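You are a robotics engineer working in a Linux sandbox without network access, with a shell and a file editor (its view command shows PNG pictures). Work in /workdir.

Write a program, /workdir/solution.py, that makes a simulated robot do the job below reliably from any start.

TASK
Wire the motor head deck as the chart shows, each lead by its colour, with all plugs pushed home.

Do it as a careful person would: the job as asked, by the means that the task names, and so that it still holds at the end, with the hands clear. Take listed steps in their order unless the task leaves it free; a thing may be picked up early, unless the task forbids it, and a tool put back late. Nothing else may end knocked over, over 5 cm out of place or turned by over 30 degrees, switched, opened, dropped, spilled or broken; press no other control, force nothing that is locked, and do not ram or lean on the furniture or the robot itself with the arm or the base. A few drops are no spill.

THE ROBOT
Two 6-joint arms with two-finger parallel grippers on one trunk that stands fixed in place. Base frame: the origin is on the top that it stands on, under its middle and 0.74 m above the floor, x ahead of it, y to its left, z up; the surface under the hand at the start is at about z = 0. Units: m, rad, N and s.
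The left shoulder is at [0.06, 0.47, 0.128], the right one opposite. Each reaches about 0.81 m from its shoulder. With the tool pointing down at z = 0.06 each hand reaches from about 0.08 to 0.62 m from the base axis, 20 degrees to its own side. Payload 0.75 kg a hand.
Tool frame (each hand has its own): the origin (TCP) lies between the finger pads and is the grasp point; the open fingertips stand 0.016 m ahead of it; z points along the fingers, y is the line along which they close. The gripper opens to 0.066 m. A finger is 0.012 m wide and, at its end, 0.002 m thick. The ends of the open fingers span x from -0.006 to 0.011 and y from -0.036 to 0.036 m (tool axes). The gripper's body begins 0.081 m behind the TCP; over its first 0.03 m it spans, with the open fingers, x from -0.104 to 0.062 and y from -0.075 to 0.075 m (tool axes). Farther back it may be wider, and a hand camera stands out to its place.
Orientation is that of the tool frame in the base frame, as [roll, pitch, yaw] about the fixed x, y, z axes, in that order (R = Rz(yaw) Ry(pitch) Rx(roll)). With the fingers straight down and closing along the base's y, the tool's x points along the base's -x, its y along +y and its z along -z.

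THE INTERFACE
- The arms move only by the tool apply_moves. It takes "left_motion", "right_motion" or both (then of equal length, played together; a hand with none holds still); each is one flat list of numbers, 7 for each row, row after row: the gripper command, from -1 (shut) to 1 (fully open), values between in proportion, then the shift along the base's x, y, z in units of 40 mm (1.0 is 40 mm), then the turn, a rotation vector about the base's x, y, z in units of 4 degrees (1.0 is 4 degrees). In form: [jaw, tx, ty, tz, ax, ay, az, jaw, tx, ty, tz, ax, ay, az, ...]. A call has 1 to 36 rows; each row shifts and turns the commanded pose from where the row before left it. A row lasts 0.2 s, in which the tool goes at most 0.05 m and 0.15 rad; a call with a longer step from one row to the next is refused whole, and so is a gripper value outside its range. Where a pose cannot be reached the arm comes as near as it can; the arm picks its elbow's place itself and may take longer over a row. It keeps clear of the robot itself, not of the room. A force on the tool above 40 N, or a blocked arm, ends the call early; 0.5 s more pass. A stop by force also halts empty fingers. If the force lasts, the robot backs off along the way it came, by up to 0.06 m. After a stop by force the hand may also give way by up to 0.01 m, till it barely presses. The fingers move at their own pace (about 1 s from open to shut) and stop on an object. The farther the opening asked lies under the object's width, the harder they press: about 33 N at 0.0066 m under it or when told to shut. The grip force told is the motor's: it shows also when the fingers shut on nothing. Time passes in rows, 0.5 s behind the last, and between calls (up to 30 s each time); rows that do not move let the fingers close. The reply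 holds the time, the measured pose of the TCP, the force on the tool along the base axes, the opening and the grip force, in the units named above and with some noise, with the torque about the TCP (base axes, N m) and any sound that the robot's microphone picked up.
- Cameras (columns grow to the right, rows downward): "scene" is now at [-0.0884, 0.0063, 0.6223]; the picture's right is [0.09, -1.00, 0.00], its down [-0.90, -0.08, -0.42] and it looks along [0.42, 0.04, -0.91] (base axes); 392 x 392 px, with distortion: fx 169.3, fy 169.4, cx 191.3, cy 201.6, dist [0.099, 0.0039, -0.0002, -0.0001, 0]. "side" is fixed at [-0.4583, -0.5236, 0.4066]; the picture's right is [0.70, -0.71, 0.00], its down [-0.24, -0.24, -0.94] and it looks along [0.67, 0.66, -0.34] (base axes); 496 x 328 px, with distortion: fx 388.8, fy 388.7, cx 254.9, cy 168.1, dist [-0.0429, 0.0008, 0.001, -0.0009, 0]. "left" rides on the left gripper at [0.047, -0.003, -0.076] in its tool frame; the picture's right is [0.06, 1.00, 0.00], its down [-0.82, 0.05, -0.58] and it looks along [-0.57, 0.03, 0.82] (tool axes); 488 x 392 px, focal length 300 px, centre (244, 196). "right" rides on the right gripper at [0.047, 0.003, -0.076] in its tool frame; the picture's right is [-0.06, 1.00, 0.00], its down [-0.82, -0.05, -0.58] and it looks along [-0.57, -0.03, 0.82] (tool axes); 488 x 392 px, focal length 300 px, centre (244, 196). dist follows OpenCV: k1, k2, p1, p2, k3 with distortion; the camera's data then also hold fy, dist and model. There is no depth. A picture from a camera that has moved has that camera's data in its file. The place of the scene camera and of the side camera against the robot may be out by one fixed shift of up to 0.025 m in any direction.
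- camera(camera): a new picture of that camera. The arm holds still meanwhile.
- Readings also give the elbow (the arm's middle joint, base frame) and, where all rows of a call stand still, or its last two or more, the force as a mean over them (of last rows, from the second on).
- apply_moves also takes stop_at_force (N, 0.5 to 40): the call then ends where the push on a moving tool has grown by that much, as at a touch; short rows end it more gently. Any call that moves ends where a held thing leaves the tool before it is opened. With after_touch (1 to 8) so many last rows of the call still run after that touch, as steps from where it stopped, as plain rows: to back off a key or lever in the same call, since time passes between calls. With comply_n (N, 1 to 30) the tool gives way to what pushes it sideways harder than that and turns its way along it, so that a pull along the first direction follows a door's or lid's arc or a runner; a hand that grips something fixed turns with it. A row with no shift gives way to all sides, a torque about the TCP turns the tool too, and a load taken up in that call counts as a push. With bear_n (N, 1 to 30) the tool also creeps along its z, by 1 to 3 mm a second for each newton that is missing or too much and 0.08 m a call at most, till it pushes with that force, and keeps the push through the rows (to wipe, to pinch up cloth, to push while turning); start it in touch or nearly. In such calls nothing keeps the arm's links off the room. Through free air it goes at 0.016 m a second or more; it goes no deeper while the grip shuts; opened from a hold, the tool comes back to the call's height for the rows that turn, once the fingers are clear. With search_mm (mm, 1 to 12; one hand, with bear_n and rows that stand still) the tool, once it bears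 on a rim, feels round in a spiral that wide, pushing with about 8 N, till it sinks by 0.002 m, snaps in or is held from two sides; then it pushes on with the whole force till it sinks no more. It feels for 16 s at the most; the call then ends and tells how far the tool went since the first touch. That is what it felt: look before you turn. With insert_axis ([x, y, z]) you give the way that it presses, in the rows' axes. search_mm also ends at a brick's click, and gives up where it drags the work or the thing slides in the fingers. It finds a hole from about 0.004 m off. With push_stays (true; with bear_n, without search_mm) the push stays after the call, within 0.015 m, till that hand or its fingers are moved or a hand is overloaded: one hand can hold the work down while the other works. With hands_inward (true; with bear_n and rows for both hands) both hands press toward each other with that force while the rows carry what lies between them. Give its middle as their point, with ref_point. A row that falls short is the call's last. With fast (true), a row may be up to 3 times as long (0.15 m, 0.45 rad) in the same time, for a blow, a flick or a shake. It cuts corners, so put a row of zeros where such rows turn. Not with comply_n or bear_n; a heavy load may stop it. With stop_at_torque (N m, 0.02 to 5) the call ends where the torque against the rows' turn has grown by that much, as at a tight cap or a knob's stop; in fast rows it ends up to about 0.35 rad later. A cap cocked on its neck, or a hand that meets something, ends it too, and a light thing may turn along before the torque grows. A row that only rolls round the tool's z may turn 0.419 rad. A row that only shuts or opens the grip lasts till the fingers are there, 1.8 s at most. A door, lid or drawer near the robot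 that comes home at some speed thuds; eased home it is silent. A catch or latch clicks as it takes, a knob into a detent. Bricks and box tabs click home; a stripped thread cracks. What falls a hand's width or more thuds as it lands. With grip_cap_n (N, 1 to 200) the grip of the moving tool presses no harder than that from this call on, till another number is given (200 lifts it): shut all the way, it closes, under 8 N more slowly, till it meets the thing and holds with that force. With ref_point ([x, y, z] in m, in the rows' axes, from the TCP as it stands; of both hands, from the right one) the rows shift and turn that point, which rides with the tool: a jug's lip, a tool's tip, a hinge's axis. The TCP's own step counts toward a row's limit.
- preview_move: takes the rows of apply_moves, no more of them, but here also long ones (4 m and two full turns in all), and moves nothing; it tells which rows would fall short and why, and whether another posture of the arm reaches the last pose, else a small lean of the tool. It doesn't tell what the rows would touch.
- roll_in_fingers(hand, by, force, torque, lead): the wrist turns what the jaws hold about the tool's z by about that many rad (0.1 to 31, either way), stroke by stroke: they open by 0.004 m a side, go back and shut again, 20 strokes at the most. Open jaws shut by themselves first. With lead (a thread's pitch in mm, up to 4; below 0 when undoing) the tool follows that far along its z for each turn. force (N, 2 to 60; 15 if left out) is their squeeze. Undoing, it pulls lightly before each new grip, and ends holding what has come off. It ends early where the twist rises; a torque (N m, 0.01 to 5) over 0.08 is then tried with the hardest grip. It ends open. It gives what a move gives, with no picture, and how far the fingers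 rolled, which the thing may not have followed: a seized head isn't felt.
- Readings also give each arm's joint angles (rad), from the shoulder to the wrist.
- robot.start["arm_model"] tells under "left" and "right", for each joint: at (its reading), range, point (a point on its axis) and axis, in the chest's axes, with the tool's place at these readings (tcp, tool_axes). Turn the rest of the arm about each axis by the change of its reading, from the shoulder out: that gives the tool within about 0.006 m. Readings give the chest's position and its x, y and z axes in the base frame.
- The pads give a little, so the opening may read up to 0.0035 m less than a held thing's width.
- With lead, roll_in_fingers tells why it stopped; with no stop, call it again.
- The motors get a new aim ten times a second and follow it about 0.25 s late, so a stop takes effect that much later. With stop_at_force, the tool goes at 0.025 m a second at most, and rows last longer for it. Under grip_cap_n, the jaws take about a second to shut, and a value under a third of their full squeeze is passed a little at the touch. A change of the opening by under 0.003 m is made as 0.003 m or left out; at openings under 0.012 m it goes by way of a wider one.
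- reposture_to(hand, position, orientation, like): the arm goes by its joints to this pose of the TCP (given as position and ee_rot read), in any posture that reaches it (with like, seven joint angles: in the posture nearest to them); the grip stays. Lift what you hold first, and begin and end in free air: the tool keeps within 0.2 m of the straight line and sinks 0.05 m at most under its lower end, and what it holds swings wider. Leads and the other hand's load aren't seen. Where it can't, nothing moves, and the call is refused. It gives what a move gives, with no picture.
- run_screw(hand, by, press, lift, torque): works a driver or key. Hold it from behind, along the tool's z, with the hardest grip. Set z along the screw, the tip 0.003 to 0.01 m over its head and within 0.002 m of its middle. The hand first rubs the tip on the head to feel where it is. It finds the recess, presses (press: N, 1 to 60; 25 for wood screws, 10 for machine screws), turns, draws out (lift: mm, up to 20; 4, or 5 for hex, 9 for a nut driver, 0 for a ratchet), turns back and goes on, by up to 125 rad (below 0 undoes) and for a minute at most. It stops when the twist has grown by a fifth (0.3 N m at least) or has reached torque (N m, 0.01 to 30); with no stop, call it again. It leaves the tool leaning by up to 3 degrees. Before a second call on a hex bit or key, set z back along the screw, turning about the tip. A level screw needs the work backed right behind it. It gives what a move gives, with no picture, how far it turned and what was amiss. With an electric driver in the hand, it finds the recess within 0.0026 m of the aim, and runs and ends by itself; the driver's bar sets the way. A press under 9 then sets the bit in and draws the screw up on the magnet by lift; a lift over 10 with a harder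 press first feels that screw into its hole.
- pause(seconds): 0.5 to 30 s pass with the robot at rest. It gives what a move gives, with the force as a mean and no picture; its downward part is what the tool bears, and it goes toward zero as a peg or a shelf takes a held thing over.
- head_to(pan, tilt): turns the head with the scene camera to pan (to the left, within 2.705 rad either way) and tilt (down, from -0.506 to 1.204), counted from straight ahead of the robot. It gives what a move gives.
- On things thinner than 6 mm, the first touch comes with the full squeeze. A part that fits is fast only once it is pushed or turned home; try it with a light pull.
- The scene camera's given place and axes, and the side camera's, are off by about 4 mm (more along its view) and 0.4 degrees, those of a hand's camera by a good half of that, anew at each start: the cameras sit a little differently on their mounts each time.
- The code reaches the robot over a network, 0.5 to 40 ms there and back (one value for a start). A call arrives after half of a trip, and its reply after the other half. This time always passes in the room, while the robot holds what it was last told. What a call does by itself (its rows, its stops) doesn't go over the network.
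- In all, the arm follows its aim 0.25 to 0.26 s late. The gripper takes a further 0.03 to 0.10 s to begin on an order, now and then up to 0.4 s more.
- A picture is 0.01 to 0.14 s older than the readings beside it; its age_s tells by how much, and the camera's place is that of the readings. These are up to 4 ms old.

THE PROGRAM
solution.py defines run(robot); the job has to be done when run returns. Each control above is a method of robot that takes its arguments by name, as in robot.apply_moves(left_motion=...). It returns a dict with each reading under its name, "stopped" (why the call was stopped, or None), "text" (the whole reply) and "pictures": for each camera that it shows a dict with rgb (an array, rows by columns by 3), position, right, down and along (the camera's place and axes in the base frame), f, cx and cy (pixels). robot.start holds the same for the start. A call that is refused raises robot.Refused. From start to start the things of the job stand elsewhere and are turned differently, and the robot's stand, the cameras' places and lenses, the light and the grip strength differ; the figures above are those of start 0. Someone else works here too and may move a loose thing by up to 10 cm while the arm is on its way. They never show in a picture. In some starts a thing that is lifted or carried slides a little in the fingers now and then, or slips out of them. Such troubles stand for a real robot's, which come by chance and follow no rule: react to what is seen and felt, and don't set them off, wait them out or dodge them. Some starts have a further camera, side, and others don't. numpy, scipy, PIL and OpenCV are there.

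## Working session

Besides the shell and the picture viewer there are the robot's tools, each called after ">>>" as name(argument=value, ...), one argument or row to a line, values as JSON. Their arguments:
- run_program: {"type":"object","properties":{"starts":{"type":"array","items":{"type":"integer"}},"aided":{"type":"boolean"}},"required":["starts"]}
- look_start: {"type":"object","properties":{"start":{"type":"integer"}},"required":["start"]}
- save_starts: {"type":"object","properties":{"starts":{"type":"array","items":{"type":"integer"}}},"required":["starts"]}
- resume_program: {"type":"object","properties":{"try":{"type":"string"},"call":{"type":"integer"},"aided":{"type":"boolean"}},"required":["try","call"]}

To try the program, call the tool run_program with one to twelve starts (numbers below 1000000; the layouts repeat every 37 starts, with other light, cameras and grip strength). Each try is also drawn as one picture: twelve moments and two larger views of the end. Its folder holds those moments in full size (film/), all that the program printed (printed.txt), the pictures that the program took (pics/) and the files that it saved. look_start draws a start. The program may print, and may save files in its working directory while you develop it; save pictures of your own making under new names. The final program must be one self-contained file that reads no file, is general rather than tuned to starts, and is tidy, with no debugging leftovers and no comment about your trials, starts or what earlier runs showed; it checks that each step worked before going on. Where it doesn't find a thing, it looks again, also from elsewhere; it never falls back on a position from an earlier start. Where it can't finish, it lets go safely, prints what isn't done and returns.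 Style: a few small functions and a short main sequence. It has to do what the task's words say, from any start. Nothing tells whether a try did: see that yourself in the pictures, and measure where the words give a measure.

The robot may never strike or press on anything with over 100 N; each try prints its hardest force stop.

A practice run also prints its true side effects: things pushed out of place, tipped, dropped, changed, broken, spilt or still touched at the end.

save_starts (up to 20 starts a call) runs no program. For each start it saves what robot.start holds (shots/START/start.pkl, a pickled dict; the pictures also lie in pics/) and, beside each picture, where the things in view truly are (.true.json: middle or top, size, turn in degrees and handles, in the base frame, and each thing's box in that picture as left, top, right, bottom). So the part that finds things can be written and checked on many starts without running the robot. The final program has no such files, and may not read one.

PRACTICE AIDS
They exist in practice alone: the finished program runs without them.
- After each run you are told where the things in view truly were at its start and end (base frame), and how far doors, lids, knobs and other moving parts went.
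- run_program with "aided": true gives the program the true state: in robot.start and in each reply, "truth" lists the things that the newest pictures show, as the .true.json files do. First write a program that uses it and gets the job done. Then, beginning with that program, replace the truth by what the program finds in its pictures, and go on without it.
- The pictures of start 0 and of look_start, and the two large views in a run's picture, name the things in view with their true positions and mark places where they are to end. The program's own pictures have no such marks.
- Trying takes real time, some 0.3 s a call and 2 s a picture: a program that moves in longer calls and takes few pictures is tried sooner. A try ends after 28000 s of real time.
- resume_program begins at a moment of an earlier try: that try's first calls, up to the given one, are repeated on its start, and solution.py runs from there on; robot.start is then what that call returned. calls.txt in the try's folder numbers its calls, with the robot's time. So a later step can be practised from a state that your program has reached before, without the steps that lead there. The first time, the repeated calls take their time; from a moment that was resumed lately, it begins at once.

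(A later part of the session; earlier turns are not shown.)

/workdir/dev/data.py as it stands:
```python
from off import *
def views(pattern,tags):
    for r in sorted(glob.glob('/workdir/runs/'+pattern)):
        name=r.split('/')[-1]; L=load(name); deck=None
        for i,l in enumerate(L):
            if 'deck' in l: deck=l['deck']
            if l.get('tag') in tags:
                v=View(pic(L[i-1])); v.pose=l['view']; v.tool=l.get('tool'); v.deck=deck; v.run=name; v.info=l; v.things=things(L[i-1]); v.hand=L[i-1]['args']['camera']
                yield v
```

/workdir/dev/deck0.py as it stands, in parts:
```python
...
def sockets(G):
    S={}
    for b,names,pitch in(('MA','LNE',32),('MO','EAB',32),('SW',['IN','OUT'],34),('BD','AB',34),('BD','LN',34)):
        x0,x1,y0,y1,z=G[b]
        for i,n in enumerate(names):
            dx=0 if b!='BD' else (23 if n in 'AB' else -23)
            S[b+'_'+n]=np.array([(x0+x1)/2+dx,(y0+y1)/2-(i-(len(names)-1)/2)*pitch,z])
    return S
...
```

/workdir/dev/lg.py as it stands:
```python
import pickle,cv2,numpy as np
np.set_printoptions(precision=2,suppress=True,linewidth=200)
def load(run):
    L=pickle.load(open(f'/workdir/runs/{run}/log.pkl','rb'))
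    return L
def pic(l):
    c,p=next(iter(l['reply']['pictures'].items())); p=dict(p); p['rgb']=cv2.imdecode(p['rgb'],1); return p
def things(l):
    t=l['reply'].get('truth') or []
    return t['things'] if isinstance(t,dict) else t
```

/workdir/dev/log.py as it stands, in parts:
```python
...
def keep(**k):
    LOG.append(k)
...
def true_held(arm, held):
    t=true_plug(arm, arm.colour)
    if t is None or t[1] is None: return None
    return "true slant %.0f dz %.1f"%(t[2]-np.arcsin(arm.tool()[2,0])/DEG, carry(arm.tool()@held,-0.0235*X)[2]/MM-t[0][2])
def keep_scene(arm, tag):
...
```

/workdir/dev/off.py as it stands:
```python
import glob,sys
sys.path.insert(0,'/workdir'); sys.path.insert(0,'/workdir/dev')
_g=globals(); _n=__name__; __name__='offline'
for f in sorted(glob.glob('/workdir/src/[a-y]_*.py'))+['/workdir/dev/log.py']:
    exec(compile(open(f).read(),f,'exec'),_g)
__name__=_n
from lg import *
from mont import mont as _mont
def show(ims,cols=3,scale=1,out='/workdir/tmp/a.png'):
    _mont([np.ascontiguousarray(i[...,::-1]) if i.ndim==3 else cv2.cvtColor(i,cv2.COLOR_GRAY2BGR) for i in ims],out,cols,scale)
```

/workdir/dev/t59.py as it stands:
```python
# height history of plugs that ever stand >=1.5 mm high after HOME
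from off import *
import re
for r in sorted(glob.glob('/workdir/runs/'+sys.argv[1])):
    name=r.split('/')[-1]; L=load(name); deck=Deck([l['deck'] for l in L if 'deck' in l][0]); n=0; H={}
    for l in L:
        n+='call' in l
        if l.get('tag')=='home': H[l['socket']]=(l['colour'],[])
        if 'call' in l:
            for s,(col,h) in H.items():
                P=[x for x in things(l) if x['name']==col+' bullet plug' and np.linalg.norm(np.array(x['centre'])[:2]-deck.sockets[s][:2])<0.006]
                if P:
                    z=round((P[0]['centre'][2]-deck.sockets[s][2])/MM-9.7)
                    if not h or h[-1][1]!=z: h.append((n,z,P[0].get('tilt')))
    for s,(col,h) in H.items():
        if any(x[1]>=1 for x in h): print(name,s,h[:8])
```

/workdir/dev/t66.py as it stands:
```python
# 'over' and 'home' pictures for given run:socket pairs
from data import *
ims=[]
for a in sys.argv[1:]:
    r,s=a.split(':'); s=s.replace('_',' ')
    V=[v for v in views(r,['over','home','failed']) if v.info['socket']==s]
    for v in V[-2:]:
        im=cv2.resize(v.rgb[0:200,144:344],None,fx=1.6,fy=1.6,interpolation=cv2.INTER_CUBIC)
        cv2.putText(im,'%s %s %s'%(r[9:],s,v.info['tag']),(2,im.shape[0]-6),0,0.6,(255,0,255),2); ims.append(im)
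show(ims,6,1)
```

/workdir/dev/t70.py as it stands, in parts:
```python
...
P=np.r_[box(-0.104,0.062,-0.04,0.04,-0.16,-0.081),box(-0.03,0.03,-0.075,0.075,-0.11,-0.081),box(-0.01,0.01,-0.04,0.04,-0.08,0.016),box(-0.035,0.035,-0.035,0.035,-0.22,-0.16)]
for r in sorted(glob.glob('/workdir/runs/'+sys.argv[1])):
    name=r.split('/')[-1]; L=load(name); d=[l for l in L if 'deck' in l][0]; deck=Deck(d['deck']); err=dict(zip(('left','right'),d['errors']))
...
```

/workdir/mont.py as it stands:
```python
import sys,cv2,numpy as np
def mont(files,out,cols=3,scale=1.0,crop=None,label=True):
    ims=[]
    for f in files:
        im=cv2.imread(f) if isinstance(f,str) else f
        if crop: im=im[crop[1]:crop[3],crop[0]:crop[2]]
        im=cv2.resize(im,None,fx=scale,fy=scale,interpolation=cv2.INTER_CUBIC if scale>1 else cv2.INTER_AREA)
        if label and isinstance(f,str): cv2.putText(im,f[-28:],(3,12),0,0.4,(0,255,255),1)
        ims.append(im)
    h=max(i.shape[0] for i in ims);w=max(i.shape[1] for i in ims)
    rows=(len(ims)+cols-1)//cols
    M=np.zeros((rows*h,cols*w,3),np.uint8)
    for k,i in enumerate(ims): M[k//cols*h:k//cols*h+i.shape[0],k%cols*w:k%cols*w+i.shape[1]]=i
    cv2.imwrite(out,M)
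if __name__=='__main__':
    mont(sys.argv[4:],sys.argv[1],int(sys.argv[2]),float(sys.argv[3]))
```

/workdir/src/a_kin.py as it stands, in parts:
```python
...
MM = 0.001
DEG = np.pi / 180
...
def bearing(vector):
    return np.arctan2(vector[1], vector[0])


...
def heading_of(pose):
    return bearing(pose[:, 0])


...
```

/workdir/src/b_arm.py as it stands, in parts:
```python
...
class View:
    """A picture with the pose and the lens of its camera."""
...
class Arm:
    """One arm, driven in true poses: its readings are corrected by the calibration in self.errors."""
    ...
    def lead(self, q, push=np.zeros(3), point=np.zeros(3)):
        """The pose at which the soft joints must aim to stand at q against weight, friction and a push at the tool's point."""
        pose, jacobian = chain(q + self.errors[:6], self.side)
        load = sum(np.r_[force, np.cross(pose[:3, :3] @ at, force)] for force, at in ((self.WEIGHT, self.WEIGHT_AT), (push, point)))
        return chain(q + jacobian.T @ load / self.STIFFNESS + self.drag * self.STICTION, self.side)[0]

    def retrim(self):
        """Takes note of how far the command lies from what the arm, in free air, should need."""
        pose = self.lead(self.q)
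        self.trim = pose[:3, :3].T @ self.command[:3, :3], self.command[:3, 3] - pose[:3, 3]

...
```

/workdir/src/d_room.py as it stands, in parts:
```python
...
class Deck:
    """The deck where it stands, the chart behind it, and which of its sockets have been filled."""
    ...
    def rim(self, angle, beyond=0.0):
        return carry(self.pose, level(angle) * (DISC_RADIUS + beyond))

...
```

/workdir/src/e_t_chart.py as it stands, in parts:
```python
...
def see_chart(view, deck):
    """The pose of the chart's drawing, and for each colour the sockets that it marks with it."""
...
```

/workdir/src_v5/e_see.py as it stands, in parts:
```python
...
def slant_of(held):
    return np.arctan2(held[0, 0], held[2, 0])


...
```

>>> run_program(
  starts=[15,16,19,4,7,9,12,17],
  aided=true,
)

```text
start 15: the program ran to its end; ended at 909 s after 648 calls; force stops 0; side effects: none; picture: runs/030_start15/film.png
truly, at the start (base frame, m): brown lead middle [0.195, 0.218, 0.002]; brown bullet plug middle [0.097, 0.207, 0.006], turned -75.0 degrees; brown bullet plug middle [0.125, 0.18, 0.006], turned -75.0 degrees; black lead middle [0.231, -0.196, 0.002]; black bullet plug middle [0.132, -0.185, 0.006], turned -88.0 degrees; black bullet plug middle [0.154, -0.218, 0.006], turned -88.0 degrees; blue lead middle [0.083, 0.235, 0.002]; blue bullet plug middle [-0.012, 0.186, 0.006], turned -62.0 degrees; blue bullet plug middle [0.022, 0.165, 0.006], turned -62.0 degrees; green lead middle [0.25, 0.376, 0.002]; green bullet plug middle [0.151, 0.379, 0.006], turned -83.0 degrees; green bullet plug middle [0.175, 0.348, 0.006], turned -83.0 degrees; red lead middle [0.14, -0.263, 0.002]; red bullet plug middle [0.032, -0.278, 0.006],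 turned -74.0 degrees; red bullet plug middle [0.061, -0.305, 0.006], turned -74.0 degrees; white lead middle [0.284, -0.462, 0.002]
truly, at the end (base frame, m): brown lead middle [0.104, 0.059, 0.061]; brown bullet plug middle [0.088, 0.017, 0.054], turned 48.0 degrees; black lead middle [0.125, -0.002, 0.053]; black bullet plug middle [0.158, -0.055, 0.05], turned 28.0 degrees; black bullet plug middle [0.088, -0.017, 0.054], turned -162.0 degrees; blue lead middle [0.146, 0.018, 0.071]; blue bullet plug middle [0.158, -0.089, 0.05], turned -156.0 degrees; blue bullet plug middle [0.148, 0.072, 0.05], turned -98.0 degrees; green lead middle [0.206, 0.03, 0.084]; green bullet plug middle [0.148, 0.04, 0.05], turned 102.0 degrees; green bullet plug middle [0.22, 0.088, 0.064], turned -117.0 degrees; red lead middle [0.228, -0.017, 0.078]; red bullet plug middle [0.22, 0.056, 0.064], turned 93.0 degrees; red bullet plug middle [0.204, -0.055, 0.05], turned -57.0 degrees; white lead middle [0.194, 0.011, 0.093]; white bullet plug middle [0.204, -0.089, 0.05], turned -60.0 degrees
chart moved [2. 2. 2.]
Done: every plug has snapped home as the chart shows.
wall 1898 cpu 45

start 16: the program ran to its end; ended at 1108 s after 807 calls; force stops 0; side effects: none; picture: runs/030_start16/film.png
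truly, at the start (base frame, m): brown lead middle [0.402, 0.33, 0.002]; brown bullet plug middle [0.305, 0.348, 0.006], turned -91.0 degrees; brown bullet plug middle [0.324, 0.313, 0.006], turned -91.0 degrees; black lead middle [0.334, -0.132, 0.002]; black bullet plug middle [0.236, -0.117, 0.006], turned -89.0 degrees; black bullet plug middle [0.257, -0.151, 0.006], turned -89.0 degrees; blue lead middle [0.305, 0.44, 0.002]; blue bullet plug middle [0.204, 0.403, 0.006], turned -62.0 degrees; blue bullet plug middle [0.236, 0.381, 0.006], turned -62.0 degrees; green lead middle [0.408, 0.51, 0.002]; green bullet plug middle [0.31, 0.5, 0.006], turned -75.0 degrees; green bullet plug middle [0.338, 0.471, 0.006], turned -73.0 degrees; red lead middle [0.224, -0.07, 0.002]; red bullet plug middle [0.116, -0.052, 0.006], turned -91.0 degrees; red bullet plug middle [0.135, -0.086, 0.006], turned -91.0 degrees; white lead middle [0.284, -0.331, 0.002]
truly, at the end (base frame, m): brown lead middle [0.272, 0.128, 0.061]; brown bullet plug middle [0.238, 0.117, 0.054], turned 163.0 degrees; brown bullet plug middle [0.298, 0.204, 0.05], turned -99.0 degrees; black lead middle [0.244, 0.07, 0.071]; black bullet plug middle [0.238, 0.083, 0.054], turned -108.0 degrees; black bullet plug middle [0.308, 0.045, 0.05], turned 35.0 degrees; blue lead middle [0.286, 0.088, 0.06]; blue bullet plug middle [0.308, 0.011, 0.05], turned 67.0 degrees; blue bullet plug middle [0.298, 0.172, 0.05], turned -101.0 degrees; green lead middle [0.34, 0.186, 0.08]; green bullet plug middle [0.37, 0.188, 0.064], turned -112.0 degrees; green bullet plug middle [0.298, 0.14, 0.052], turned -15.0 degrees; red lead middle [0.363, 0.105, 0.074]; red bullet plug middle [0.354, 0.045, 0.05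], turned 10.0 degrees; red bullet plug middle [0.37, 0.156, 0.066], turned 124.0 degrees; white lead middle [0.404, 0.079, 0.083]
The white lead needs another try: the plug does not sit in the fingers as needed.
The white lead needs another try: the right arm was stopped on its way.
The white lead needs another try: the fingers met something beside it.
chart moved [0. 2. 0.]
Done: every plug has snapped home as the chart shows.
wall 2278 cpu 46

start 19: the program ran to its end; ended at 922 s after 668 calls; force stops 0; side effects: none; picture: runs/030_start19/film.png
truly, at the start (base frame, m): brown lead middle [0.468, 0.209, 0.002]; brown bullet plug middle [0.369, 0.2, 0.006], turned -75.0 degrees; brown bullet plug middle [0.397, 0.172, 0.006], turned -75.0 degrees; black lead middle [0.21, -0.123, 0.011]; black bullet plug middle [0.118, -0.145, 0.006], turned -74.0 degrees; black bullet plug middle [0.147, -0.173, 0.006], turned -74.0 degrees; blue lead middle [0.28, 0.239, 0.002]; blue bullet plug middle [0.188, 0.298, 0.006], turned -114.0 degrees; blue bullet plug middle [0.192, 0.259, 0.006], turned -114.0 degrees; green lead middle [0.385, 0.34, 0.002]; green bullet plug middle [0.291, 0.371, 0.006], turned -99.0 degrees; green bullet plug middle [0.305, 0.335, 0.006], turned -99.0 degrees; red lead middle [0.4, -0.258, 0.002]; red bullet plug middle [0.292, -0.275, 0.006], turned -73.0 degrees; red bullet plug middle [0.322, -0.301, 0.006], turned -73.0 degrees; white lead middle [0.458, -0.374, 0.002]
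truly, at the end (base frame, m): brown lead middle [0.248, 0.056, 0.07]; brown bullet plug middle [0.298, 0.104, 0.05], turned -85.0 degrees; brown bullet plug middle [0.238, 0.017, 0.054], turned -68.0 degrees; black lead middle [0.268, -0.041, 0.055]; black bullet plug middle [0.308, -0.055, 0.05], turned 29.0 degrees; black bullet plug middle [0.238, -0.017, 0.054], turned 70.0 degrees; blue lead middle [0.317, 0.015, 0.082]; blue bullet plug middle [0.298, 0.072, 0.05], turned -98.0 degrees; blue bullet plug middle [0.308, -0.089, 0.05], turned -35.0 degrees; green lead middle [0.352, 0.028, 0.084]; green bullet plug middle [0.298, 0.04, 0.05], turned 161.0 degrees; green bullet plug middle [0.37, 0.088, 0.064], turned -122.0 degrees; red lead middle [0.355, 0.044, 0.068]; red bullet plug middle [0.354, -0.055, 0.05], turned -71.0 degrees; red bullet plug middle [0.37, 0.056, 0.064], turned -48.0 degrees; white lead middle [0.379, 0.012, 0.085]
chart moved [-6.  0.  7.]
Done: every plug has snapped home as the chart shows.
wall 1944 cpu 43

start 4: the program ran to its end; ended at 932 s after 667 calls; force stops 1, the hardest at 47 N; side effects: none; picture: runs/030_start4/film.png
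truly, at the start (base frame, m): brown lead middle [0.093, 0.152, 0.002]; brown bullet plug middle [-0.006, 0.14, 0.006], turned -74.0 degrees; brown bullet plug middle [0.023, 0.113, 0.006], turned -74.0 degrees; black lead middle [0.265, -0.262, 0.002]; black bullet plug middle [0.167, -0.267, 0.006], turned -78.0 degrees; black bullet plug middle [0.193, -0.296, 0.006], turned -78.0 degrees; blue lead middle [0.13, 0.219, 0.002]; blue bullet plug middle [0.034, 0.271, 0.006], turned -110.0 degrees; blue bullet plug middle [0.041, 0.232, 0.006], turned -110.0 degrees; green lead middle [0.221, 0.294, 0.002]; green bullet plug middle [0.13, 0.333, 0.006], turned -104.0 degrees; green bullet plug middle [0.141, 0.295, 0.006], turned -104.0 degrees; red lead middle [0.085, -0.311, 0.002]; red bullet plug middle [-0.005, -0.249, 0.006], turned -117.0 degrees; red bullet plug middle [-0.002, -0.288, 0.006], turned -117.0 degrees; white lead middle [0.317, -0.503, 0.002]
truly, at the end (base frame, m): brown lead middle [0.103, -0.005, 0.055]; brown bullet plug middle [0.088, -0.033, 0.054], turned 4.0 degrees; brown bullet plug middle [0.148, 0.054, 0.05], turned 144.0 degrees; black lead middle [0.114, -0.105, 0.054]; black bullet plug middle [0.158, -0.105, 0.05], turned -54.0 degrees; black bullet plug middle [0.088, -0.067, 0.054], turned 14.0 degrees; blue lead middle [0.174, -0.052, 0.065]; blue bullet plug middle [0.158, -0.139, 0.05], turned 140.0 degrees; blue bullet plug middle [0.148, 0.022, 0.05], turned 108.0 degrees; green lead middle [0.161, -0.003, 0.096]; green bullet plug middle [0.22, 0.038, 0.064], turned -108.0 degrees; green bullet plug middle [0.148, -0.01, 0.05], turned 5.0 degrees; red lead middle [0.232, -0.006, 0.082]; red bullet plug middle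 [0.204, -0.105, 0.05], turned -60.0 degrees; red bullet plug middle [0.22, 0.006, 0.064], turned -48.0 degrees; white lead middle [0.213, -0.039, 0.083]
The red lead needs another try: the fingers did not get it alone.
chart moved [ 3. -2.  0.]
Done: every plug has snapped home as the chart shows.
wall 1908 cpu 46

start 7: the program ran to its end; ended at 1055 s after 764 calls; force stops 0; side effects: none; picture: runs/030_start7/film.png
truly, at the start (base frame, m): brown lead middle [0.353, 0.184, 0.002]; brown bullet plug middle [0.255, 0.194, 0.006], turned -87.0 degrees; brown bullet plug middle [0.277, 0.161, 0.006], turned -87.0 degrees; black lead middle [0.437, -0.221, 0.002]; black bullet plug middle [0.345, -0.183, 0.006], turned -103.0 degrees; black bullet plug middle [0.357, -0.221, 0.006], turned -103.0 degrees; blue lead middle [0.328, 0.312, 0.002]; blue bullet plug middle [0.219, 0.312, 0.006], turned -82.0 degrees; blue bullet plug middle [0.244, 0.281, 0.006], turned -82.0 degrees; green lead middle [0.373, 0.442, 0.002]; green bullet plug middle [0.275, 0.429, 0.006], turned -74.0 degrees; green bullet plug middle [0.303, 0.402, 0.006], turned -74.0 degrees; red lead middle [0.217, -0.162, 0.002]; red bullet plug middle [0.108, -0.155, 0.006], turned -85.0 degrees; red bullet plug middle [0.131, -0.188, 0.006], turned -85.0 degrees; white lead middle [0.284, -0.245, 0.002]
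truly, at the end (base frame, m): brown lead middle [0.25, 0.045, 0.074]; brown bullet plug middle [0.298, 0.104, 0.05], turned -96.0 degrees; brown bullet plug middle [0.238, 0.017, 0.056], turned -60.0 degrees; black lead middle [0.285, -0.02, 0.071]; black bullet plug middle [0.308, -0.055, 0.05], turned -50.0 degrees; black bullet plug middle [0.238, -0.017, 0.054], turned -120.0 degrees; blue lead middle [0.344, -0.009, 0.09]; blue bullet plug middle [0.308, -0.089, 0.05], turned 154.0 degrees; blue bullet plug middle [0.298, 0.072, 0.05], turned -98.0 degrees; green lead middle [0.318, 0.044, 0.093]; green bullet plug middle [0.37, 0.088, 0.064], turned -111.0 degrees; green bullet plug middle [0.298, 0.04, 0.05], turned 24.0 degrees; red lead middle [0.356, -0.013, 0.072]; red bullet plug middle [0.354, -0.055, 0.05], turned -77.0 degrees; red bullet plug middle [0.37, 0.056, 0.064], turned 9.0 degrees; white lead middle [0.362, -0.019, 0.066]
The black lead needs another try: the plug was not made out in the fingers.
chart moved [3. 5. 2.]
Done: every plug has snapped home as the chart shows.
wall 2199 cpu 49

start 9: the program ran to its end; ended at 872 s after 613 calls; force stops 0; side effects: none; picture: runs/030_start9/film.png
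truly, at the start (base frame, m): brown lead middle [0.18, 0.18, 0.002]; brown bullet plug middle [0.093, 0.221, 0.006], turned -113.0 degrees; brown bullet plug middle [0.098, 0.182, 0.006], turned -113.0 degrees; black lead middle [0.118, -0.184, 0.002]; black bullet plug middle [0.022, -0.163, 0.006], turned -93.0 degrees; black bullet plug middle [0.04, -0.198, 0.006], turned -93.0 degrees; blue lead middle [0.182, 0.264, 0.002]; blue bullet plug middle [0.093, 0.327, 0.006], turned -117.0 degrees; blue bullet plug middle [0.096, 0.287, 0.006], turned -117.0 degrees; green lead middle [0.301, 0.356, 0.002]; green bullet plug middle [0.206, 0.384, 0.006], turned -98.0 degrees; green bullet plug middle [0.222, 0.348, 0.006], turned -98.0 degrees; red lead middle [0.359, -0.296, 0.002]; red bullet plug middle [0.254, -0.268, 0.006], turned -97.0 degrees; red bullet plug middle [0.27, -0.304, 0.006], turned -97.0 degrees; white lead middle [0.319, -0.396, 0.002]
truly, at the end (base frame, m): brown lead middle [0.188, 0.04, 0.059]; brown bullet plug middle [0.138, 0.017, 0.054], turned 119.0 degrees; brown bullet plug middle [0.198, 0.104, 0.05], turned 152.0 degrees; black lead middle [0.163, -0.051, 0.054]; black bullet plug middle [0.138, -0.017, 0.054], turned 171.0 degrees; black bullet plug middle [0.208, -0.055, 0.052], turned 35.0 degrees; blue lead middle [0.197, 0.018, 0.077]; blue bullet plug middle [0.208, -0.089, 0.05], turned -161.0 degrees; blue bullet plug middle [0.198, 0.072, 0.05], turned -101.0 degrees; green lead middle [0.216, 0.049, 0.095]; green bullet plug middle [0.27, 0.088, 0.064], turned -109.0 degrees; green bullet plug middle [0.198, 0.04, 0.05], turned -23.0 degrees; red lead middle [0.288, 0.04, 0.078]; red bullet plug middle [0.254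, -0.055, 0.05], turned -63.0 degrees; red bullet plug middle [0.27, 0.056, 0.064], turned 7.0 degrees; white lead middle [0.257, 0.006, 0.073]
chart moved [ 1. -2.  2.]
Done: every plug has snapped home as the chart shows.
wall 1817 cpu 43

start 12: the program ran to its end; ended at 940 s after 660 calls; force stops 0; side effects: none; picture: runs/030_start12/film.png
truly, at the start (base frame, m): brown lead middle [0.366, 0.123, 0.002]; brown bullet plug middle [0.278, 0.156, 0.006], turned -112.0 degrees; brown bullet plug middle [0.283, 0.117, 0.006], turned -112.0 degrees; black lead middle [0.259, -0.213, 0.002]; black bullet plug middle [0.16, -0.208, 0.006], turned -67.0 degrees; black bullet plug middle [0.192, -0.231, 0.006], turned -67.0 degrees; blue lead middle [0.214, 0.163, 0.002]; blue bullet plug middle [0.116, 0.169, 0.006], turned -105.0 degrees; blue bullet plug middle [0.127, 0.131, 0.006], turned -105.0 degrees; green lead middle [0.404, 0.359, 0.002]; green bullet plug middle [0.305, 0.363, 0.006], turned -83.0 degrees; green bullet plug middle [0.329, 0.331, 0.006], turned -83.0 degrees; red lead middle [0.246, -0.301, 0.002]; red bullet plug middle [0.137, -0.301, 0.006], turned -82.0 degrees; red bullet plug middle [0.161, -0.332, 0.006], turned -82.0 degrees; white lead middle [0.383, -0.363, 0.002]
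truly, at the end (base frame, m): brown lead middle [0.223, 0.004, 0.065]; brown bullet plug middle [0.248, 0.054, 0.05], turned -146.0 degrees; brown bullet plug middle [0.188, -0.033, 0.054], turned 24.0 degrees; black lead middle [0.237, -0.105, 0.085]; black bullet plug middle [0.188, -0.067, 0.054], turned 161.0 degrees; black bullet plug middle [0.258, -0.105, 0.05], turned 30.0 degrees; blue lead middle [0.241, -0.038, 0.061]; blue bullet plug middle [0.258, -0.139, 0.05], turned -161.0 degrees; blue bullet plug middle [0.248, 0.022, 0.05], turned -97.0 degrees; green lead middle [0.261, -0.002, 0.101]; green bullet plug middle [0.32, 0.038, 0.064], turned -108.0 degrees; green bullet plug middle [0.248, -0.01, 0.05], turned 22.0 degrees; red lead middle [0.295, -0.013, 0.074]; red bullet plug middle [0.32, 0.006, 0.064], turned 91.0 degrees; red bullet plug middle [0.304, -0.105, 0.05], turned -73.0 degrees; white lead middle [0.33, -0.039, 0.083]
The blue lead needs another try: the plug does not sit in the fingers as needed.
chart moved [ 8.  2. -3.]
Done: every plug has snapped home as the chart shows.
wall 1994 cpu 43

start 17: the program ran to its end; ended at 905 s after 665 calls; force stops 0; side effects: none; picture: runs/030_start17/film.png
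truly, at the start (base frame, m): brown lead middle [0.338, 0.226, 0.002]; brown bullet plug middle [0.253, 0.261, 0.006], turned -119.0 degrees; brown bullet plug middle [0.254, 0.222, 0.006], turned -119.0 degrees; black lead middle [0.318, -0.157, 0.002]; black bullet plug middle [0.229, -0.114, 0.006], turned -106.0 degrees; black bullet plug middle [0.238, -0.152, 0.006], turned -106.0 degrees; blue lead middle [0.434, 0.386, 0.002]; blue bullet plug middle [0.327, 0.364, 0.006], turned -70.0 degrees; blue bullet plug middle [0.358, 0.339, 0.006], turned -70.0 degrees; green lead middle [0.24, 0.269, 0.002]; green bullet plug middle [0.158, 0.325, 0.006], turned -115.0 degrees; green bullet plug middle [0.162, 0.285, 0.006], turned -115.0 degrees; red lead middle [0.271, -0.209, 0.002]; red bullet plug middle [0.172, -0.162, 0.006], turned -107.0 degrees; red bullet plug middle [0.181, -0.201, 0.006], turned -107.0 degrees; white lead middle [0.277, -0.339, 0.002]
truly, at the end (base frame, m): brown lead middle [0.224, 0.098, 0.067]; brown bullet plug middle [0.248, 0.154, 0.05], turned -149.0 degrees; brown bullet plug middle [0.188, 0.067, 0.054], turned 30.0 degrees; black lead middle [0.246, 0.05, 0.066]; black bullet plug middle [0.188, 0.033, 0.054], turned -24.0 degrees; black bullet plug middle [0.258, -0.005, 0.05], turned 14.0 degrees; blue lead middle [0.241, 0.036, 0.065]; blue bullet plug middle [0.258, -0.039, 0.05], turned 151.0 degrees; blue bullet plug middle [0.248, 0.122, 0.05], turned -100.0 degrees; green lead middle [0.311, 0.092, 0.08]; green bullet plug middle [0.248, 0.09, 0.051], turned 162.0 degrees; green bullet plug middle [0.32, 0.138, 0.064], turned -111.0 degrees; red lead middle [0.338, 0.084, 0.063]; red bullet plug middle [0.304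, -0.005, 0.05], turned -57.0 degrees; red bullet plug middle [0.32, 0.106, 0.064], turned -52.0 degrees; white lead middle [0.333, 0.06, 0.095]
The blue lead needs another try: the plug does not sit in the fingers as needed.
chart moved [ 8.  2. -3.]
Done: every plug has snapped home as the chart shows.
wall 1841 cpu 44
```

```bash
cd /workdir/dev; python3 t59.py '030*'; for r in ../runs/030*; do echo == $r; grep -e TROUBLE -e FAILED -e '!' -e unplug -e detour $r/notes.txt | grep -v "\[('heard', 'snap')\]$" | cut -c1-200; done; python3 t70.py '030*'
```

```text
030_start16 MOTOR A [(167, 2, 0)]
030_start16 MAINS E [(530, 2, 2)]
030_start7 SWITCH IN [(348, 2, 1)]
030_start9 BOARD L [(192, 2, 2)]
== ../runs/030_start12
 465.9 #312 TROUBLE the plug does not sit in the fingers as needed
== ../runs/030_start15
== ../runs/030_start16
 873.2 #622 TROUBLE the plug does not sit in the fingers as needed
 879.2 #627    !  [('right hand out of reach, approached as far as the arm can', 'row 6 (row 6: joint 5 at its end (1 is at the shoulder); short by 0.004 m and 0.035 rad)')]
 881.7 #629 TROUBLE the right arm was stopped on its way
 892.9 #638 unplug [-1.2  -0.27  0.65] 9.9
 897.8 #644    !  [('heard', 'pop')]
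 966.4 #706 FAILED (array([352.,   9.,  64.]), -60.0, 2)
1026.0 #748 TROUBLE the fingers met something beside it
== ../runs/030_start17
 637.5 #472 TROUBLE the plug does not sit in the fingers as needed
== ../runs/030_start19
== ../runs/030_start4
 389.8 #277    ! stopped in row 1 (right hand): the force on the tool passed its limit at 47 N (the readings are from after the []
 393.2 #280 TROUBLE the fingers did not get it alone
== ../runs/030_start7
 217.6 #149 FAILED (array([231., -29.,  68.]), 9.0, 14)
 238.7 #165 TROUBLE the plug was not made out in the fingers
 256.9 #180 unplug [-0.2  -2.09 -0.99] 9.9
 258.3 #182    !  [('heard', 'pop')]
== ../runs/030_start9
030_start12 chart moved [ 8.  2. -3.] 0
030_start12 [(85, 613, 'l', 'width 12.5'), (86, 612, 'l', 'down [-1.04  0.49  2.7'), (89, 71, 'l', 'down [0.53 0.06 2.3 ] '), (89, 72, 'l', 'width 10.1'), (91, 611, 'l', 'down [-1.04  0.49  2.7'), (101, 70, 'l', 'down [0.53 0.06 2.3 ] '), (102, 614, 'l', 'swing 79 [-3.24  1.14 ')]
030_start15 chart moved [2. 2. 2.] 0
030_start15 [(38, 598, 'r', 'down [0.02 0.28 0.98] '), (41, 599, 'r', 'width 12.6'), (42, 53, 'r', "{'brown': [-32.0, 189."), (43, 63, 'r', "{'brown': [-32.0, 189."), (48, 59, 'r', "{'brown': [-32.0, 189."), (52, 561, 'r', 'swing -79 [ 0.35  0.22'), (52, 597, 'r', 'down [0.02 0.28 0.98] ')]
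030_start16 chart moved [0. 2. 0.] 0
030_start16 [(90, 757, 'r', 'down [-1.13 -0.61  1.1'), (92, 746, 'r', 'down [ 0.63 -0.15 -5.4'), (93, 758, 'r', 'width 12.3999999999999'), (96, 747, 'r', 'TROUBLE the fingers me'), (100, 744, 'r', 'down [ 0.63 -0.15 -5.4'), (102, 742, 'r', 'down [ 0.63 -0.15 -5.4'), (102, 756, 'r', 'down [-1.13 -0.61  1.1')]
030_start17 chart moved [ 8.  2. -3.] 0
030_start17 [(14, 467, 'l', 'down [ 0.98  1.05 -2.8'), (16, 468, 'l', 'width 10.0'), (24, 466, 'l', 'down [ 0.98  1.05 -2.8'), (37, 469, 'l', 'TROUBLE the plug does '), (48, 463, 'l', 'blue hover 0.95 [0.77 '), (50, 470, 'l', 'TROUBLE the plug does '), (57, 421, 'l', 'width 12.3')]
030_start19 chart moved [-6.  0.  7.] 0
030_start19 [(36, 75, 'l', 'width 9.7'), (37, 74, 'l', 'down [-0.02  0.91 -0.3'), (40, 72, 'l', 'down [-0.02  0.91 -0.3'), (42, 73, 'l', 'down [-0.02  0.91 -0.3'), (47, 76, 'l', 'swing 107 [-0.16  0.7 '), (48, 512, 'l', 'down [-0.46 -0.79  0.7'), (49, 611, 'r', 'down [ 0.96 -0.45 -0.2')]
030_start4 chart moved [ 3. -2.  0.] 3
030_start4 [(36, 527, 'l', 'width 12.1'), (38, 526, 'l', 'down [-0.72  1.25  1.4'), (39, 166, 'l', 'lane [121. 100.  93.] '), (41, 53, 'r', "{'brown': [-137.0, 172"), (44, 525, 'l', 'down [-0.72  1.25  1.4'), (47, 41, 'l', "{'brown': [-137.0, 172"), (48, 618, 'r', 'down [-0.21  1.28  1.1')]
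030_start7 chart moved [3. 5. 2.] 3
030_start7 [(93, 700, 'l', 'down [ 0.9   0.75 -1.9'), (94, 701, 'l', 'width 12.5'), (99, 697, 'l', 'down [ 0.9   0.75 -1.9'), (102, 699, 'l', 'down [ 0.9   0.75 -1.9'), (107, 698, 'l', 'down [ 0.9   0.75 -1.9'), (108, 75, 'r', 'down [ 0.7  -1.85 -0.8'), (110, 76, 'r', 'width 9.9')]
030_start9 chart moved [ 1. -2.  2.] 0
030_start9 [(76, 343, 'r', 'down [-0.4  -0.09  0.5'), (76, 344, 'r', 'width 10.0'), (79, 475, 'l', 'down [-0.04 -0.92 -0.4'), (79, 476, 'l', 'width 12.3'), (85, 342, 'r', 'down [-0.4  -0.09  0.5'), (87, 474, 'l', 'down [-0.04 -0.92 -0.4'), (91, 345, 'r', 'swing -72 [ 0.19  0.22')]
```

```bash
cd /workdir/dev; python3 t66.py 030_start16:MOTOR_A 030_start16:MAINS_E 030_start7:SWITCH_IN 030_start9:BOARD_L 030_start17:MAINS_E 030_start16:BOARD_B; grep -B14 -A4 "stopped in row" ../runs/030_start4/notes.txt | cut -c1-220; echo; grep -B22 -A12 "FAILED" ../runs/030_start7/notes.txt | cut -c1-260
```

```text
 340.1 #237 route -90
 356.9 #242 over SWITCH IN 0.93 [-0.2 -0.8] (array([ 89., -35.,  82.]), 4.0, 1)
 367.2 #248 probe YES [-0.64  1.18 -1.29] [-0.74  0.99 -6.96] [-0.57 -2.67  5.9 ] (array([ 88., -33.,  60.]), 4.0, 1)
 368.0 #249    !  [('heard', 'snap')]
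 368.0 #249 push [-0. -0. -8.] [ -1.1    0.07 -13.52] [ 0.3  1.9 14.4]
 368.7 #250 push [  0.15   0.95 -15.  ] [ -1.11   0.11 -13.57] [-0.3 -3.2 17.4]
 369.5 #251 push [  0.    -0.65 -22.  ] [ -1.02   0.18 -13.65] [ 0.8 -2.  24.5]
 370.2 #253 HOME (array([ 88., -33.,  54.]), 4.0, 1)
 381.9 #260 lane [-72. -79. -86.] [  19.87 -227.13]
 381.9 #260 ===== red BOARD A misses 0
 381.9 #260 survey red []
 384.1 #262 survey red [(0.94, [-191.0, -237.0], 154, 0.0), (0.94, [-194.0, -197.0], 152, 0.0)]
 386.5 #270 red hover 0.95 [-1.52  0.3 ] 154
 389.0 #276 down [-1.22 -0.44 -0.73] lean 8
 389.8 #277    ! stopped in row 1 (right hand): the force on the tool passed its limit at 47 N (the readings are from after the []
 389.8 #277 width 19.2
 393.2 #280 TROUBLE the fingers did not get it alone
 396.5 #282 lane [-72. -79. -86.] [  19.87 -227.13]
 396.5 #282 ===== red BOARD A misses 1

 142.9 #93 over BOARD L 0.96 [ 0.2 -0.6] (array([311., -56.,  78.]), -60.0, 1)
 153.7 #100 probe YES [-0.49  0.65  0.61] [-1.05  0.2  -4.57] [-5.74 -3.65  4.1 ] [-1.07 -0.04 -7.68] [-1.23 -1.37  8.9 ] (array([308., -56.,  55.]), -60.0, 1)
 154.4 #101    !  [('heard', 'snap')]
 154.4 #101 push [-0. -0. -8.] [  1.22  -0.08 -12.93] [-3.2 -2.5 17.3]
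 155.2 #102 push [ -1.6   -1.25 -15.  ] [  1.24   0.06 -13.08] [-1.6  1.7 22.1]
 156.0 #104 HOME (array([308., -55.,  50.]), -60.0, 1)
 162.1 #109 lane [-100.  -93.  -86.] [ -39.59 -224.54]
 162.1 #109 ===== black SWITCH OUT misses 0
 162.1 #109 survey black [(0.87, [-39.0, -211.0], -122, 0.0)]
 165.5 #113 black hover 0.88 [ 0.88 -0.47] -124
 168.5 #117 down [-0.28 -1.13 -0.77] lean 22
 169.8 #118 width 12.5
 180.5 #124 swing -100 [ 2.01 -1.49 -1.79] [ 1.4  1.1 -1.2]
 183.8 #129 held 4.4 slant 18 slid [ 1.47 -0.42  0.05] true slant 14 dz -5.4
 185.1 #131 held 4.5 slant 17 slid [ 0.97 -0.45  0.55] true slant 14 dz -4.6
 186.4 #133 held 4.5 slant 18 slid [ 1.47 -0.42  0.05] true slant 14 dz -5.2
 186.4 #133 route -10
 204.1 #138 over SWITCH OUT 0.97 [ 0.  -1.2] (array([237., -20.,  89.]), 9.0, 4)
 214.2 #144 probe YES [ 0.56 -0.13 -0.85] [ 2.39  0.93 -5.39] [-1.11 -0.09 10.4 ] (array([235., -24.,  68.]), 9.0, 3)
 214.9 #145 push [-0. -0. -8.] [ 1.2  -1.08 -6.27] [-0.1  0.3 18.4]
 215.7 #146 push [ -0.05   0.15 -15.  ] [ 1.3  -1.52 -9.58] [ 1.6  3.5 20.5]
 216.4 #147 push [  0.75   1.9  -22.  ] [ -2.9   -8.   -25.15] [ 0.6 -0.7 22.6]
 217.6 #149 FAILED (array([231., -29.,  68.]), 9.0, 14)
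 227.7 #158 held 2.2 slant 1 slid [-2.82 -0.27  0.15] true slant 4 dz -20.3
 229.0 #160 held 2.0 slant 6 slid [-0.24 -0.87  1.  ] true slant 4 dz -23.6
 230.3 #162 held 2.0 slant 4 slid [-3.65  0.53 -0.47] true slant 5 dz -19.8
 238.7 #165 TROUBLE the plug was not made out in the fingers
 242.8 #167 lane [-100.  -93.  -86.] [   0. -228.]
 242.8 #167 ===== black SWITCH OUT misses 1
 242.8 #167 survey black [(0.88, [-52.0, -154.0], -2, 0.31)]
 244.4 #169 survey black []
 245.9 #171 survey black [(0.81, [-52.0, -155.0], -2, 0.35)]
 247.9 #173 survey black []
 256.9 #180 unplug [-0.2  -2.09 -0.99] 9.9
 258.3 #182    !  [('heard', 'pop')]
```

View /workdir/tmp/a.png

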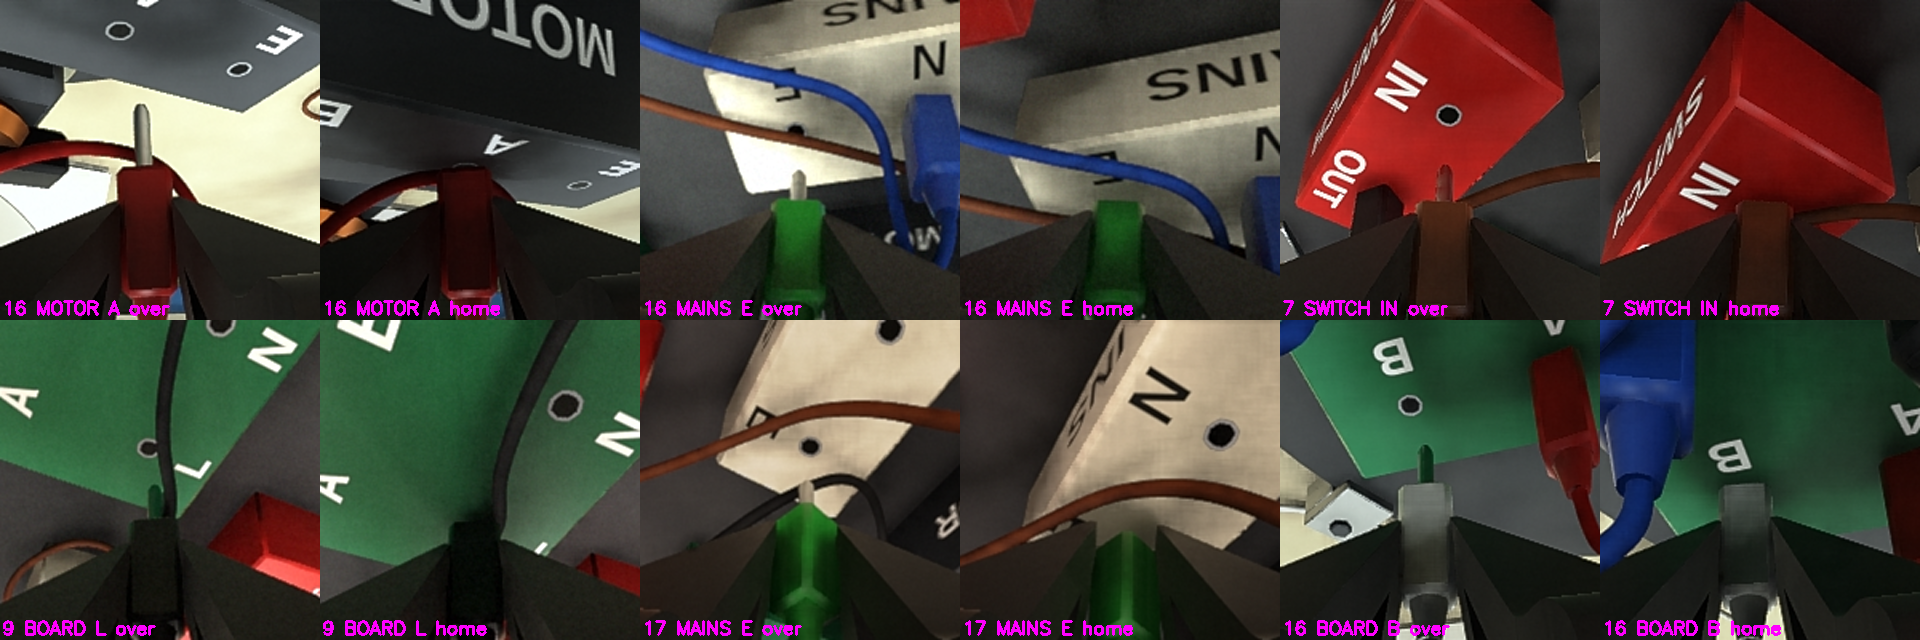

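```bash
cd /workdir/dev; cat > t74.py <<'E'
# per plug: run, socket, hand, first/second, route, slant, heading vs anchor, final z
from off import *
import re
for pat in sys.argv[1:]:
  for r in sorted(glob.glob('/workdir/runs/'+pat)):
    name=r.split('/')[-1]; L=load(name); deck=Deck([l['deck'] for l in L if 'deck' in l][0]); filled={}; n=0
    for i,l in enumerate(L):
        n+='call' in l
        if l.get('tag')=='home':
            s,col=l['socket'],l['colour']; place=deck.sockets[s]; z=None
            for m in L[i:]:
                if 'call' in m:
                    P=[x for x in things(m) if x['name']==col+' bullet plug' and np.linalg.norm(np.array(x['centre'])[:2]-place[:2])<0.006]
                    if P: z=round((P[0]['centre'][2]-place[2])/MM-9.7)
            other=[k for k,c in filled.items() if c==col and k!=s]; hand=L[i-1]['args']['camera']
            h=heading_of(l['tool']); anchor=deck.sockets[other[0]] if other else deck.rim(100*DEG*(1 if hand=='left' else -1),0.1)
            rel=np.degrees(bearing(anchor-place)-h+np.pi)%360-180
            print(name,n,s.replace(' ','_'),col,hand,'2nd' if other else '1st','slant %.0f'%(slant_of(l['held'])/DEG),'head %.0f'%(h/DEG),'anchor %.0f'%rel,'z',z)
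            filled[s]=col
E
python3 t74.py '027*' '029*' '030*' > ../tmp/t74.txt; grep -v -e "z 0" -e "z None" ../tmp/t74.txt; echo; grep -e BOARD_L ../tmp/t74.txt | sort -k6,6 -k12,12n | cut -d' ' -f1,5-; echo;  grep -e SWITCH_IN ../tmp/t74.txt | sort -k6,6 -k12,12n | cut -d' ' -f1,5-
```

```text
027_start10 540 MOTOR_A red right 2nd slant 33 head -178 anchor 81 z 1
027_start12 424 BOARD_N blue left 2nd slant 24 head 118 anchor -23 z 1
027_start12 682 MAINS_E green left 2nd slant 23 head 111 anchor -76 z 2
027_start4 474 MAINS_N blue left 1st slant 27 head -179 anchor -91 z 1
027_start4 513 BOARD_N blue left 2nd slant 29 head 149 anchor -56 z 2
027_start7 163 SWITCH_IN brown left 2nd slant 22 head 120 anchor -65 z 2
027_start8 619 MAINS_E green left 2nd slant 26 head 119 anchor -85 z 1
027_start9 192 BOARD_L black right 1st slant 27 head -59 anchor -34 z 2
027_start9 461 MOTOR_A red right 2nd slant 29 head -173 anchor 75 z 1
029_start13 150 BOARD_N blue left 2nd slant 26 head 117 anchor -24 z 1
029_start15 196 MAINS_N blue left 1st slant 26 head 171 anchor -81 z 2
029_start15 359 MOTOR_E green left 1st slant 24 head 163 anchor -47 z 2
029_start16 479 BOARD_N blue left 2nd slant 21 head 159 anchor -65 z 2
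029_start16 557 MAINS_E green left 2nd slant 31 head 166 anchor -132 z 2
029_start19 329 SWITCH_OUT black right 2nd slant 24 head -111 anchor 82 z 2
030_start16 166 MOTOR_A red right 2nd slant 52 head -147 anchor 49 z 2
030_start16 529 MAINS_E green left 2nd slant 22 head 165 anchor -131 z 2
030_start7 347 SWITCH_IN brown left 2nd slant 26 head 120 anchor -65 z 2
030_start9 191 BOARD_L black right 1st slant 26 head -60 anchor -33 z 2

027_start8 right 1st slant 29 head -51 anchor -42 z 0
027_start11 right 1st slant 29 head -54 anchor -39 z 0
029_start16 right 1st slant 27 head -56 anchor -37 z 0
030_start16 right 1st slant 34 head -57 anchor -37 z 0
029_start18 right 1st slant 26 head -58 anchor -36 z 0
027_start10 right 1st slant 28 head -59 anchor -34 z 0
027_start9 right 1st slant 27 head -59 anchor -34 z 2
029_start19 right 1st slant 31 head -60 anchor -34 z 0
030_start12 right 1st slant 26 head -59 anchor -34 z 0
030_start19 right 1st slant 33 head -61 anchor -34 z 0
027_start12 right 1st slant 31 head -60 anchor -33 z 0
030_start9 right 1st slant 26 head -60 anchor -33 z 2
030_start15 right 1st slant 24 head -63 anchor -30 z 0
029_start17 right 1st slant 31 head -74 anchor -19 z None
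030_start17 right 1st slant 29 head -75 anchor -18 z None
027_start7 right 1st slant 21 head -130 anchor 36 z 0
027_start5 right 1st slant 26 head -131 anchor 37 z 0
029_start20 right 1st slant 29 head -131 anchor 38 z 0
030_start7 right 1st slant 30 head -140 anchor 46 z 0
027_start4 right 1st slant 24 head -144 anchor 50 z 0
030_start4 right 1st slant 33 head -147 anchor 53 z 0
029_start13 right 1st slant 29 head -149 anchor 55 z 0
030_start7 right 1st slant 23 head -151 anchor 57 z 0
029_start14 right 1st slant 31 head -172 anchor 79 z 0
029_start15 right 1st slant 33 head -172 anchor 79 z 0

029_start19 left 2nd slant 34 head 150 anchor -96 z 0
029_start13 left 2nd slant 29 head 125 anchor -70 z 0
027_start8 left 2nd slant 26 head 122 anchor -67 z 0
027_start7 left 2nd slant 22 head 120 anchor -65 z 2
030_start7 left 2nd slant 26 head 120 anchor -65 z 2
027_start9 left 2nd slant 21 head 119 anchor -64 z 0
030_start17 left 2nd slant 24 head 120 anchor -64 z None
030_start9 left 2nd slant 21 head 119 anchor -64 z 0
029_start17 left 2nd slant 26 head 119 anchor -63 z None
029_start20 left 2nd slant 27 head 118 anchor -63 z 0
029_start16 left 2nd slant 14 head 117 anchor -62 z 0
027_start11 left 2nd slant 24 head 115 anchor -59 z 0
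029_start14 left 2nd slant 29 head 114 anchor -59 z 0
029_start18 left 2nd slant 23 head 114 anchor -59 z 0
030_start16 left 2nd slant 21 head 114 anchor -59 z 0
027_start10 left 2nd slant 26 head 114 anchor -58 z 0
030_start12 left 2nd slant 31 head 114 anchor -58 z 0
027_start12 left 2nd slant 33 head 114 anchor -57 z 0
030_start19 left 2nd slant 24 head 111 anchor -57 z 0
027_start5 left 2nd slant 26 head 111 anchor -56 z 0
027_start4 left 2nd slant 26 head 4 anchor 51 z 0
030_start4 left 2nd slant 21 head 4 anchor 51 z 0
029_start15 left 2nd slant 22 head 3 anchor 52 z 0
030_start15 left 2nd slant 24 head 4 anchor 52 z 0
```

```bash
cd /workdir/dev; grep -n -e "over BOARD L" -e "route" ../runs/030_start9/notes.txt | head -8; grep -e "over SWITCH IN" ../runs/030_start7/notes.txt;  grep -e "over MOTOR A" -e "over MAINS E" ../runs/030_start16/notes.txt; sed -n 180,192p ../runs/030_start9/calls.txt | cut -c1-150
cat > mkresume.py <<'E'
# mkresume.py run:call ... -> dev/state.py with the calibration, filled sockets and the next 'over' for each; restore picks by the arm's position
from off import *
cases=[]
for a in sys.argv[1:]:
    run,n=a.split(':'); n=int(n); L=load(run); c=[l for l in L if 'deck' in l][0]; deck=Deck(c['deck'])
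    chart=None
    for i,l in enumerate(L):
        if l.get('tag')=='chart' and not l.get('end'):
            v=View(pic(L[i-1])); v.pose=l['view']; chart=see_chart(v,deck)[0]
    filled={}; k=0; over=None
    for i,l in enumerate(L):
        k+='call' in l
        if 'call' in l and k==n: at=l['reply']['left_position']+l['reply']['right_position']
        if k<=n and l.get('tag')=='home': filled[l['socket']]=l['tool'].round(4).tolist()
        if k>=n and l.get('tag')=='over' and over is None: over=dict(socket=l['socket'],colour=l['colour'],held=l['held'].round(5).tolist(),hand=L[i-1]['args']['camera'],heading=float(heading_of(l['tool'])))
    cases.append(dict(at=list(at),errors=[e.tolist() for e in c['errors']],deck=c['deck'].tolist(),chart=chart.tolist(),filled=filled,over=over)); print(run,list(filled),over and over['socket'])
open('/workdir/dev/state.py','w').write(f'''
CASES={cases}
def restore(robot):
    robot.start=dict(robot.start); P={{}}
    for h in ('left','right'):
        r=robot.camera(camera=h); P.update(r['pictures']); robot.start.update(r)
    robot.start['pictures']=P
    c=min(CASES,key=lambda c:np.linalg.norm(np.r_[r['left_position'],r['right_position']]-c['at']))
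    arms=[Arm(robot,'left',1),Arm(robot,'right',-1)]
    for a,e in zip(arms,c['errors']):
        a.errors=np.array(e); a.command=a.lead(a.q); a.retrim()
        if a.width<0.015: a.opening=0
    deck=Deck(np.array(c['deck'])); deck.chart=np.array(c['chart']); deck.filled={{k:np.array(v) for k,v in c['filled'].items()}}
    keep(deck=deck.pose,errors=[a.errors for a in arms])
    return arms,deck,c['over']
WIRING={{'brown':('MAINS L','SWITCH IN'),'black':('SWITCH OUT','BOARD L'),'blue':('MAINS N','BOARD N'),'green':('MAINS E','MOTOR E'),'red':('BOARD A','MOTOR A'),'white':('BOARD B','MOTOR B')}}
''')
E
```

```text
28: 124.9 #86 route -50
44: 187.1 #129 route 20
61: 250.5 #172 route 50
62: 269.7 #179 over BOARD L 0.8 [-0.8  0.8] (array([208., -57.,  79.]), 31.0, 1)
77: 313.4 #217 route 0
95: 378.7 #266 route 60
113: 445.0 #312 route 50
129: 505.4 #354 route -40
 481.1 #336 over SWITCH IN 0.94 [-0.8  0.2] (array([238.,  17.,  84.]), -58.0, 1)
 229.2 #152 over MOTOR A 0.95 [ 1.2 -1.6] (array([371., 160.,  92.]), 123.0, 3)
 742.0 #516 over MAINS E 0.78 [0. 0.] (array([297., 141.,  79.]), -14.0, 2)
180 276.3 s apply_moves
181 277.0 s apply_moves
182 277.7 s apply_moves
183 278.4 s apply_moves
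184 279.2 s apply_moves
185 279.9 s apply_moves
186 280.6 s apply_moves
187 281.4 s apply_moves
188 282.1 s apply_moves
189 282.8 s apply_moves
190 283.5 s apply_moves
191 283.5 s camera
192 284.5 s apply_moves
```

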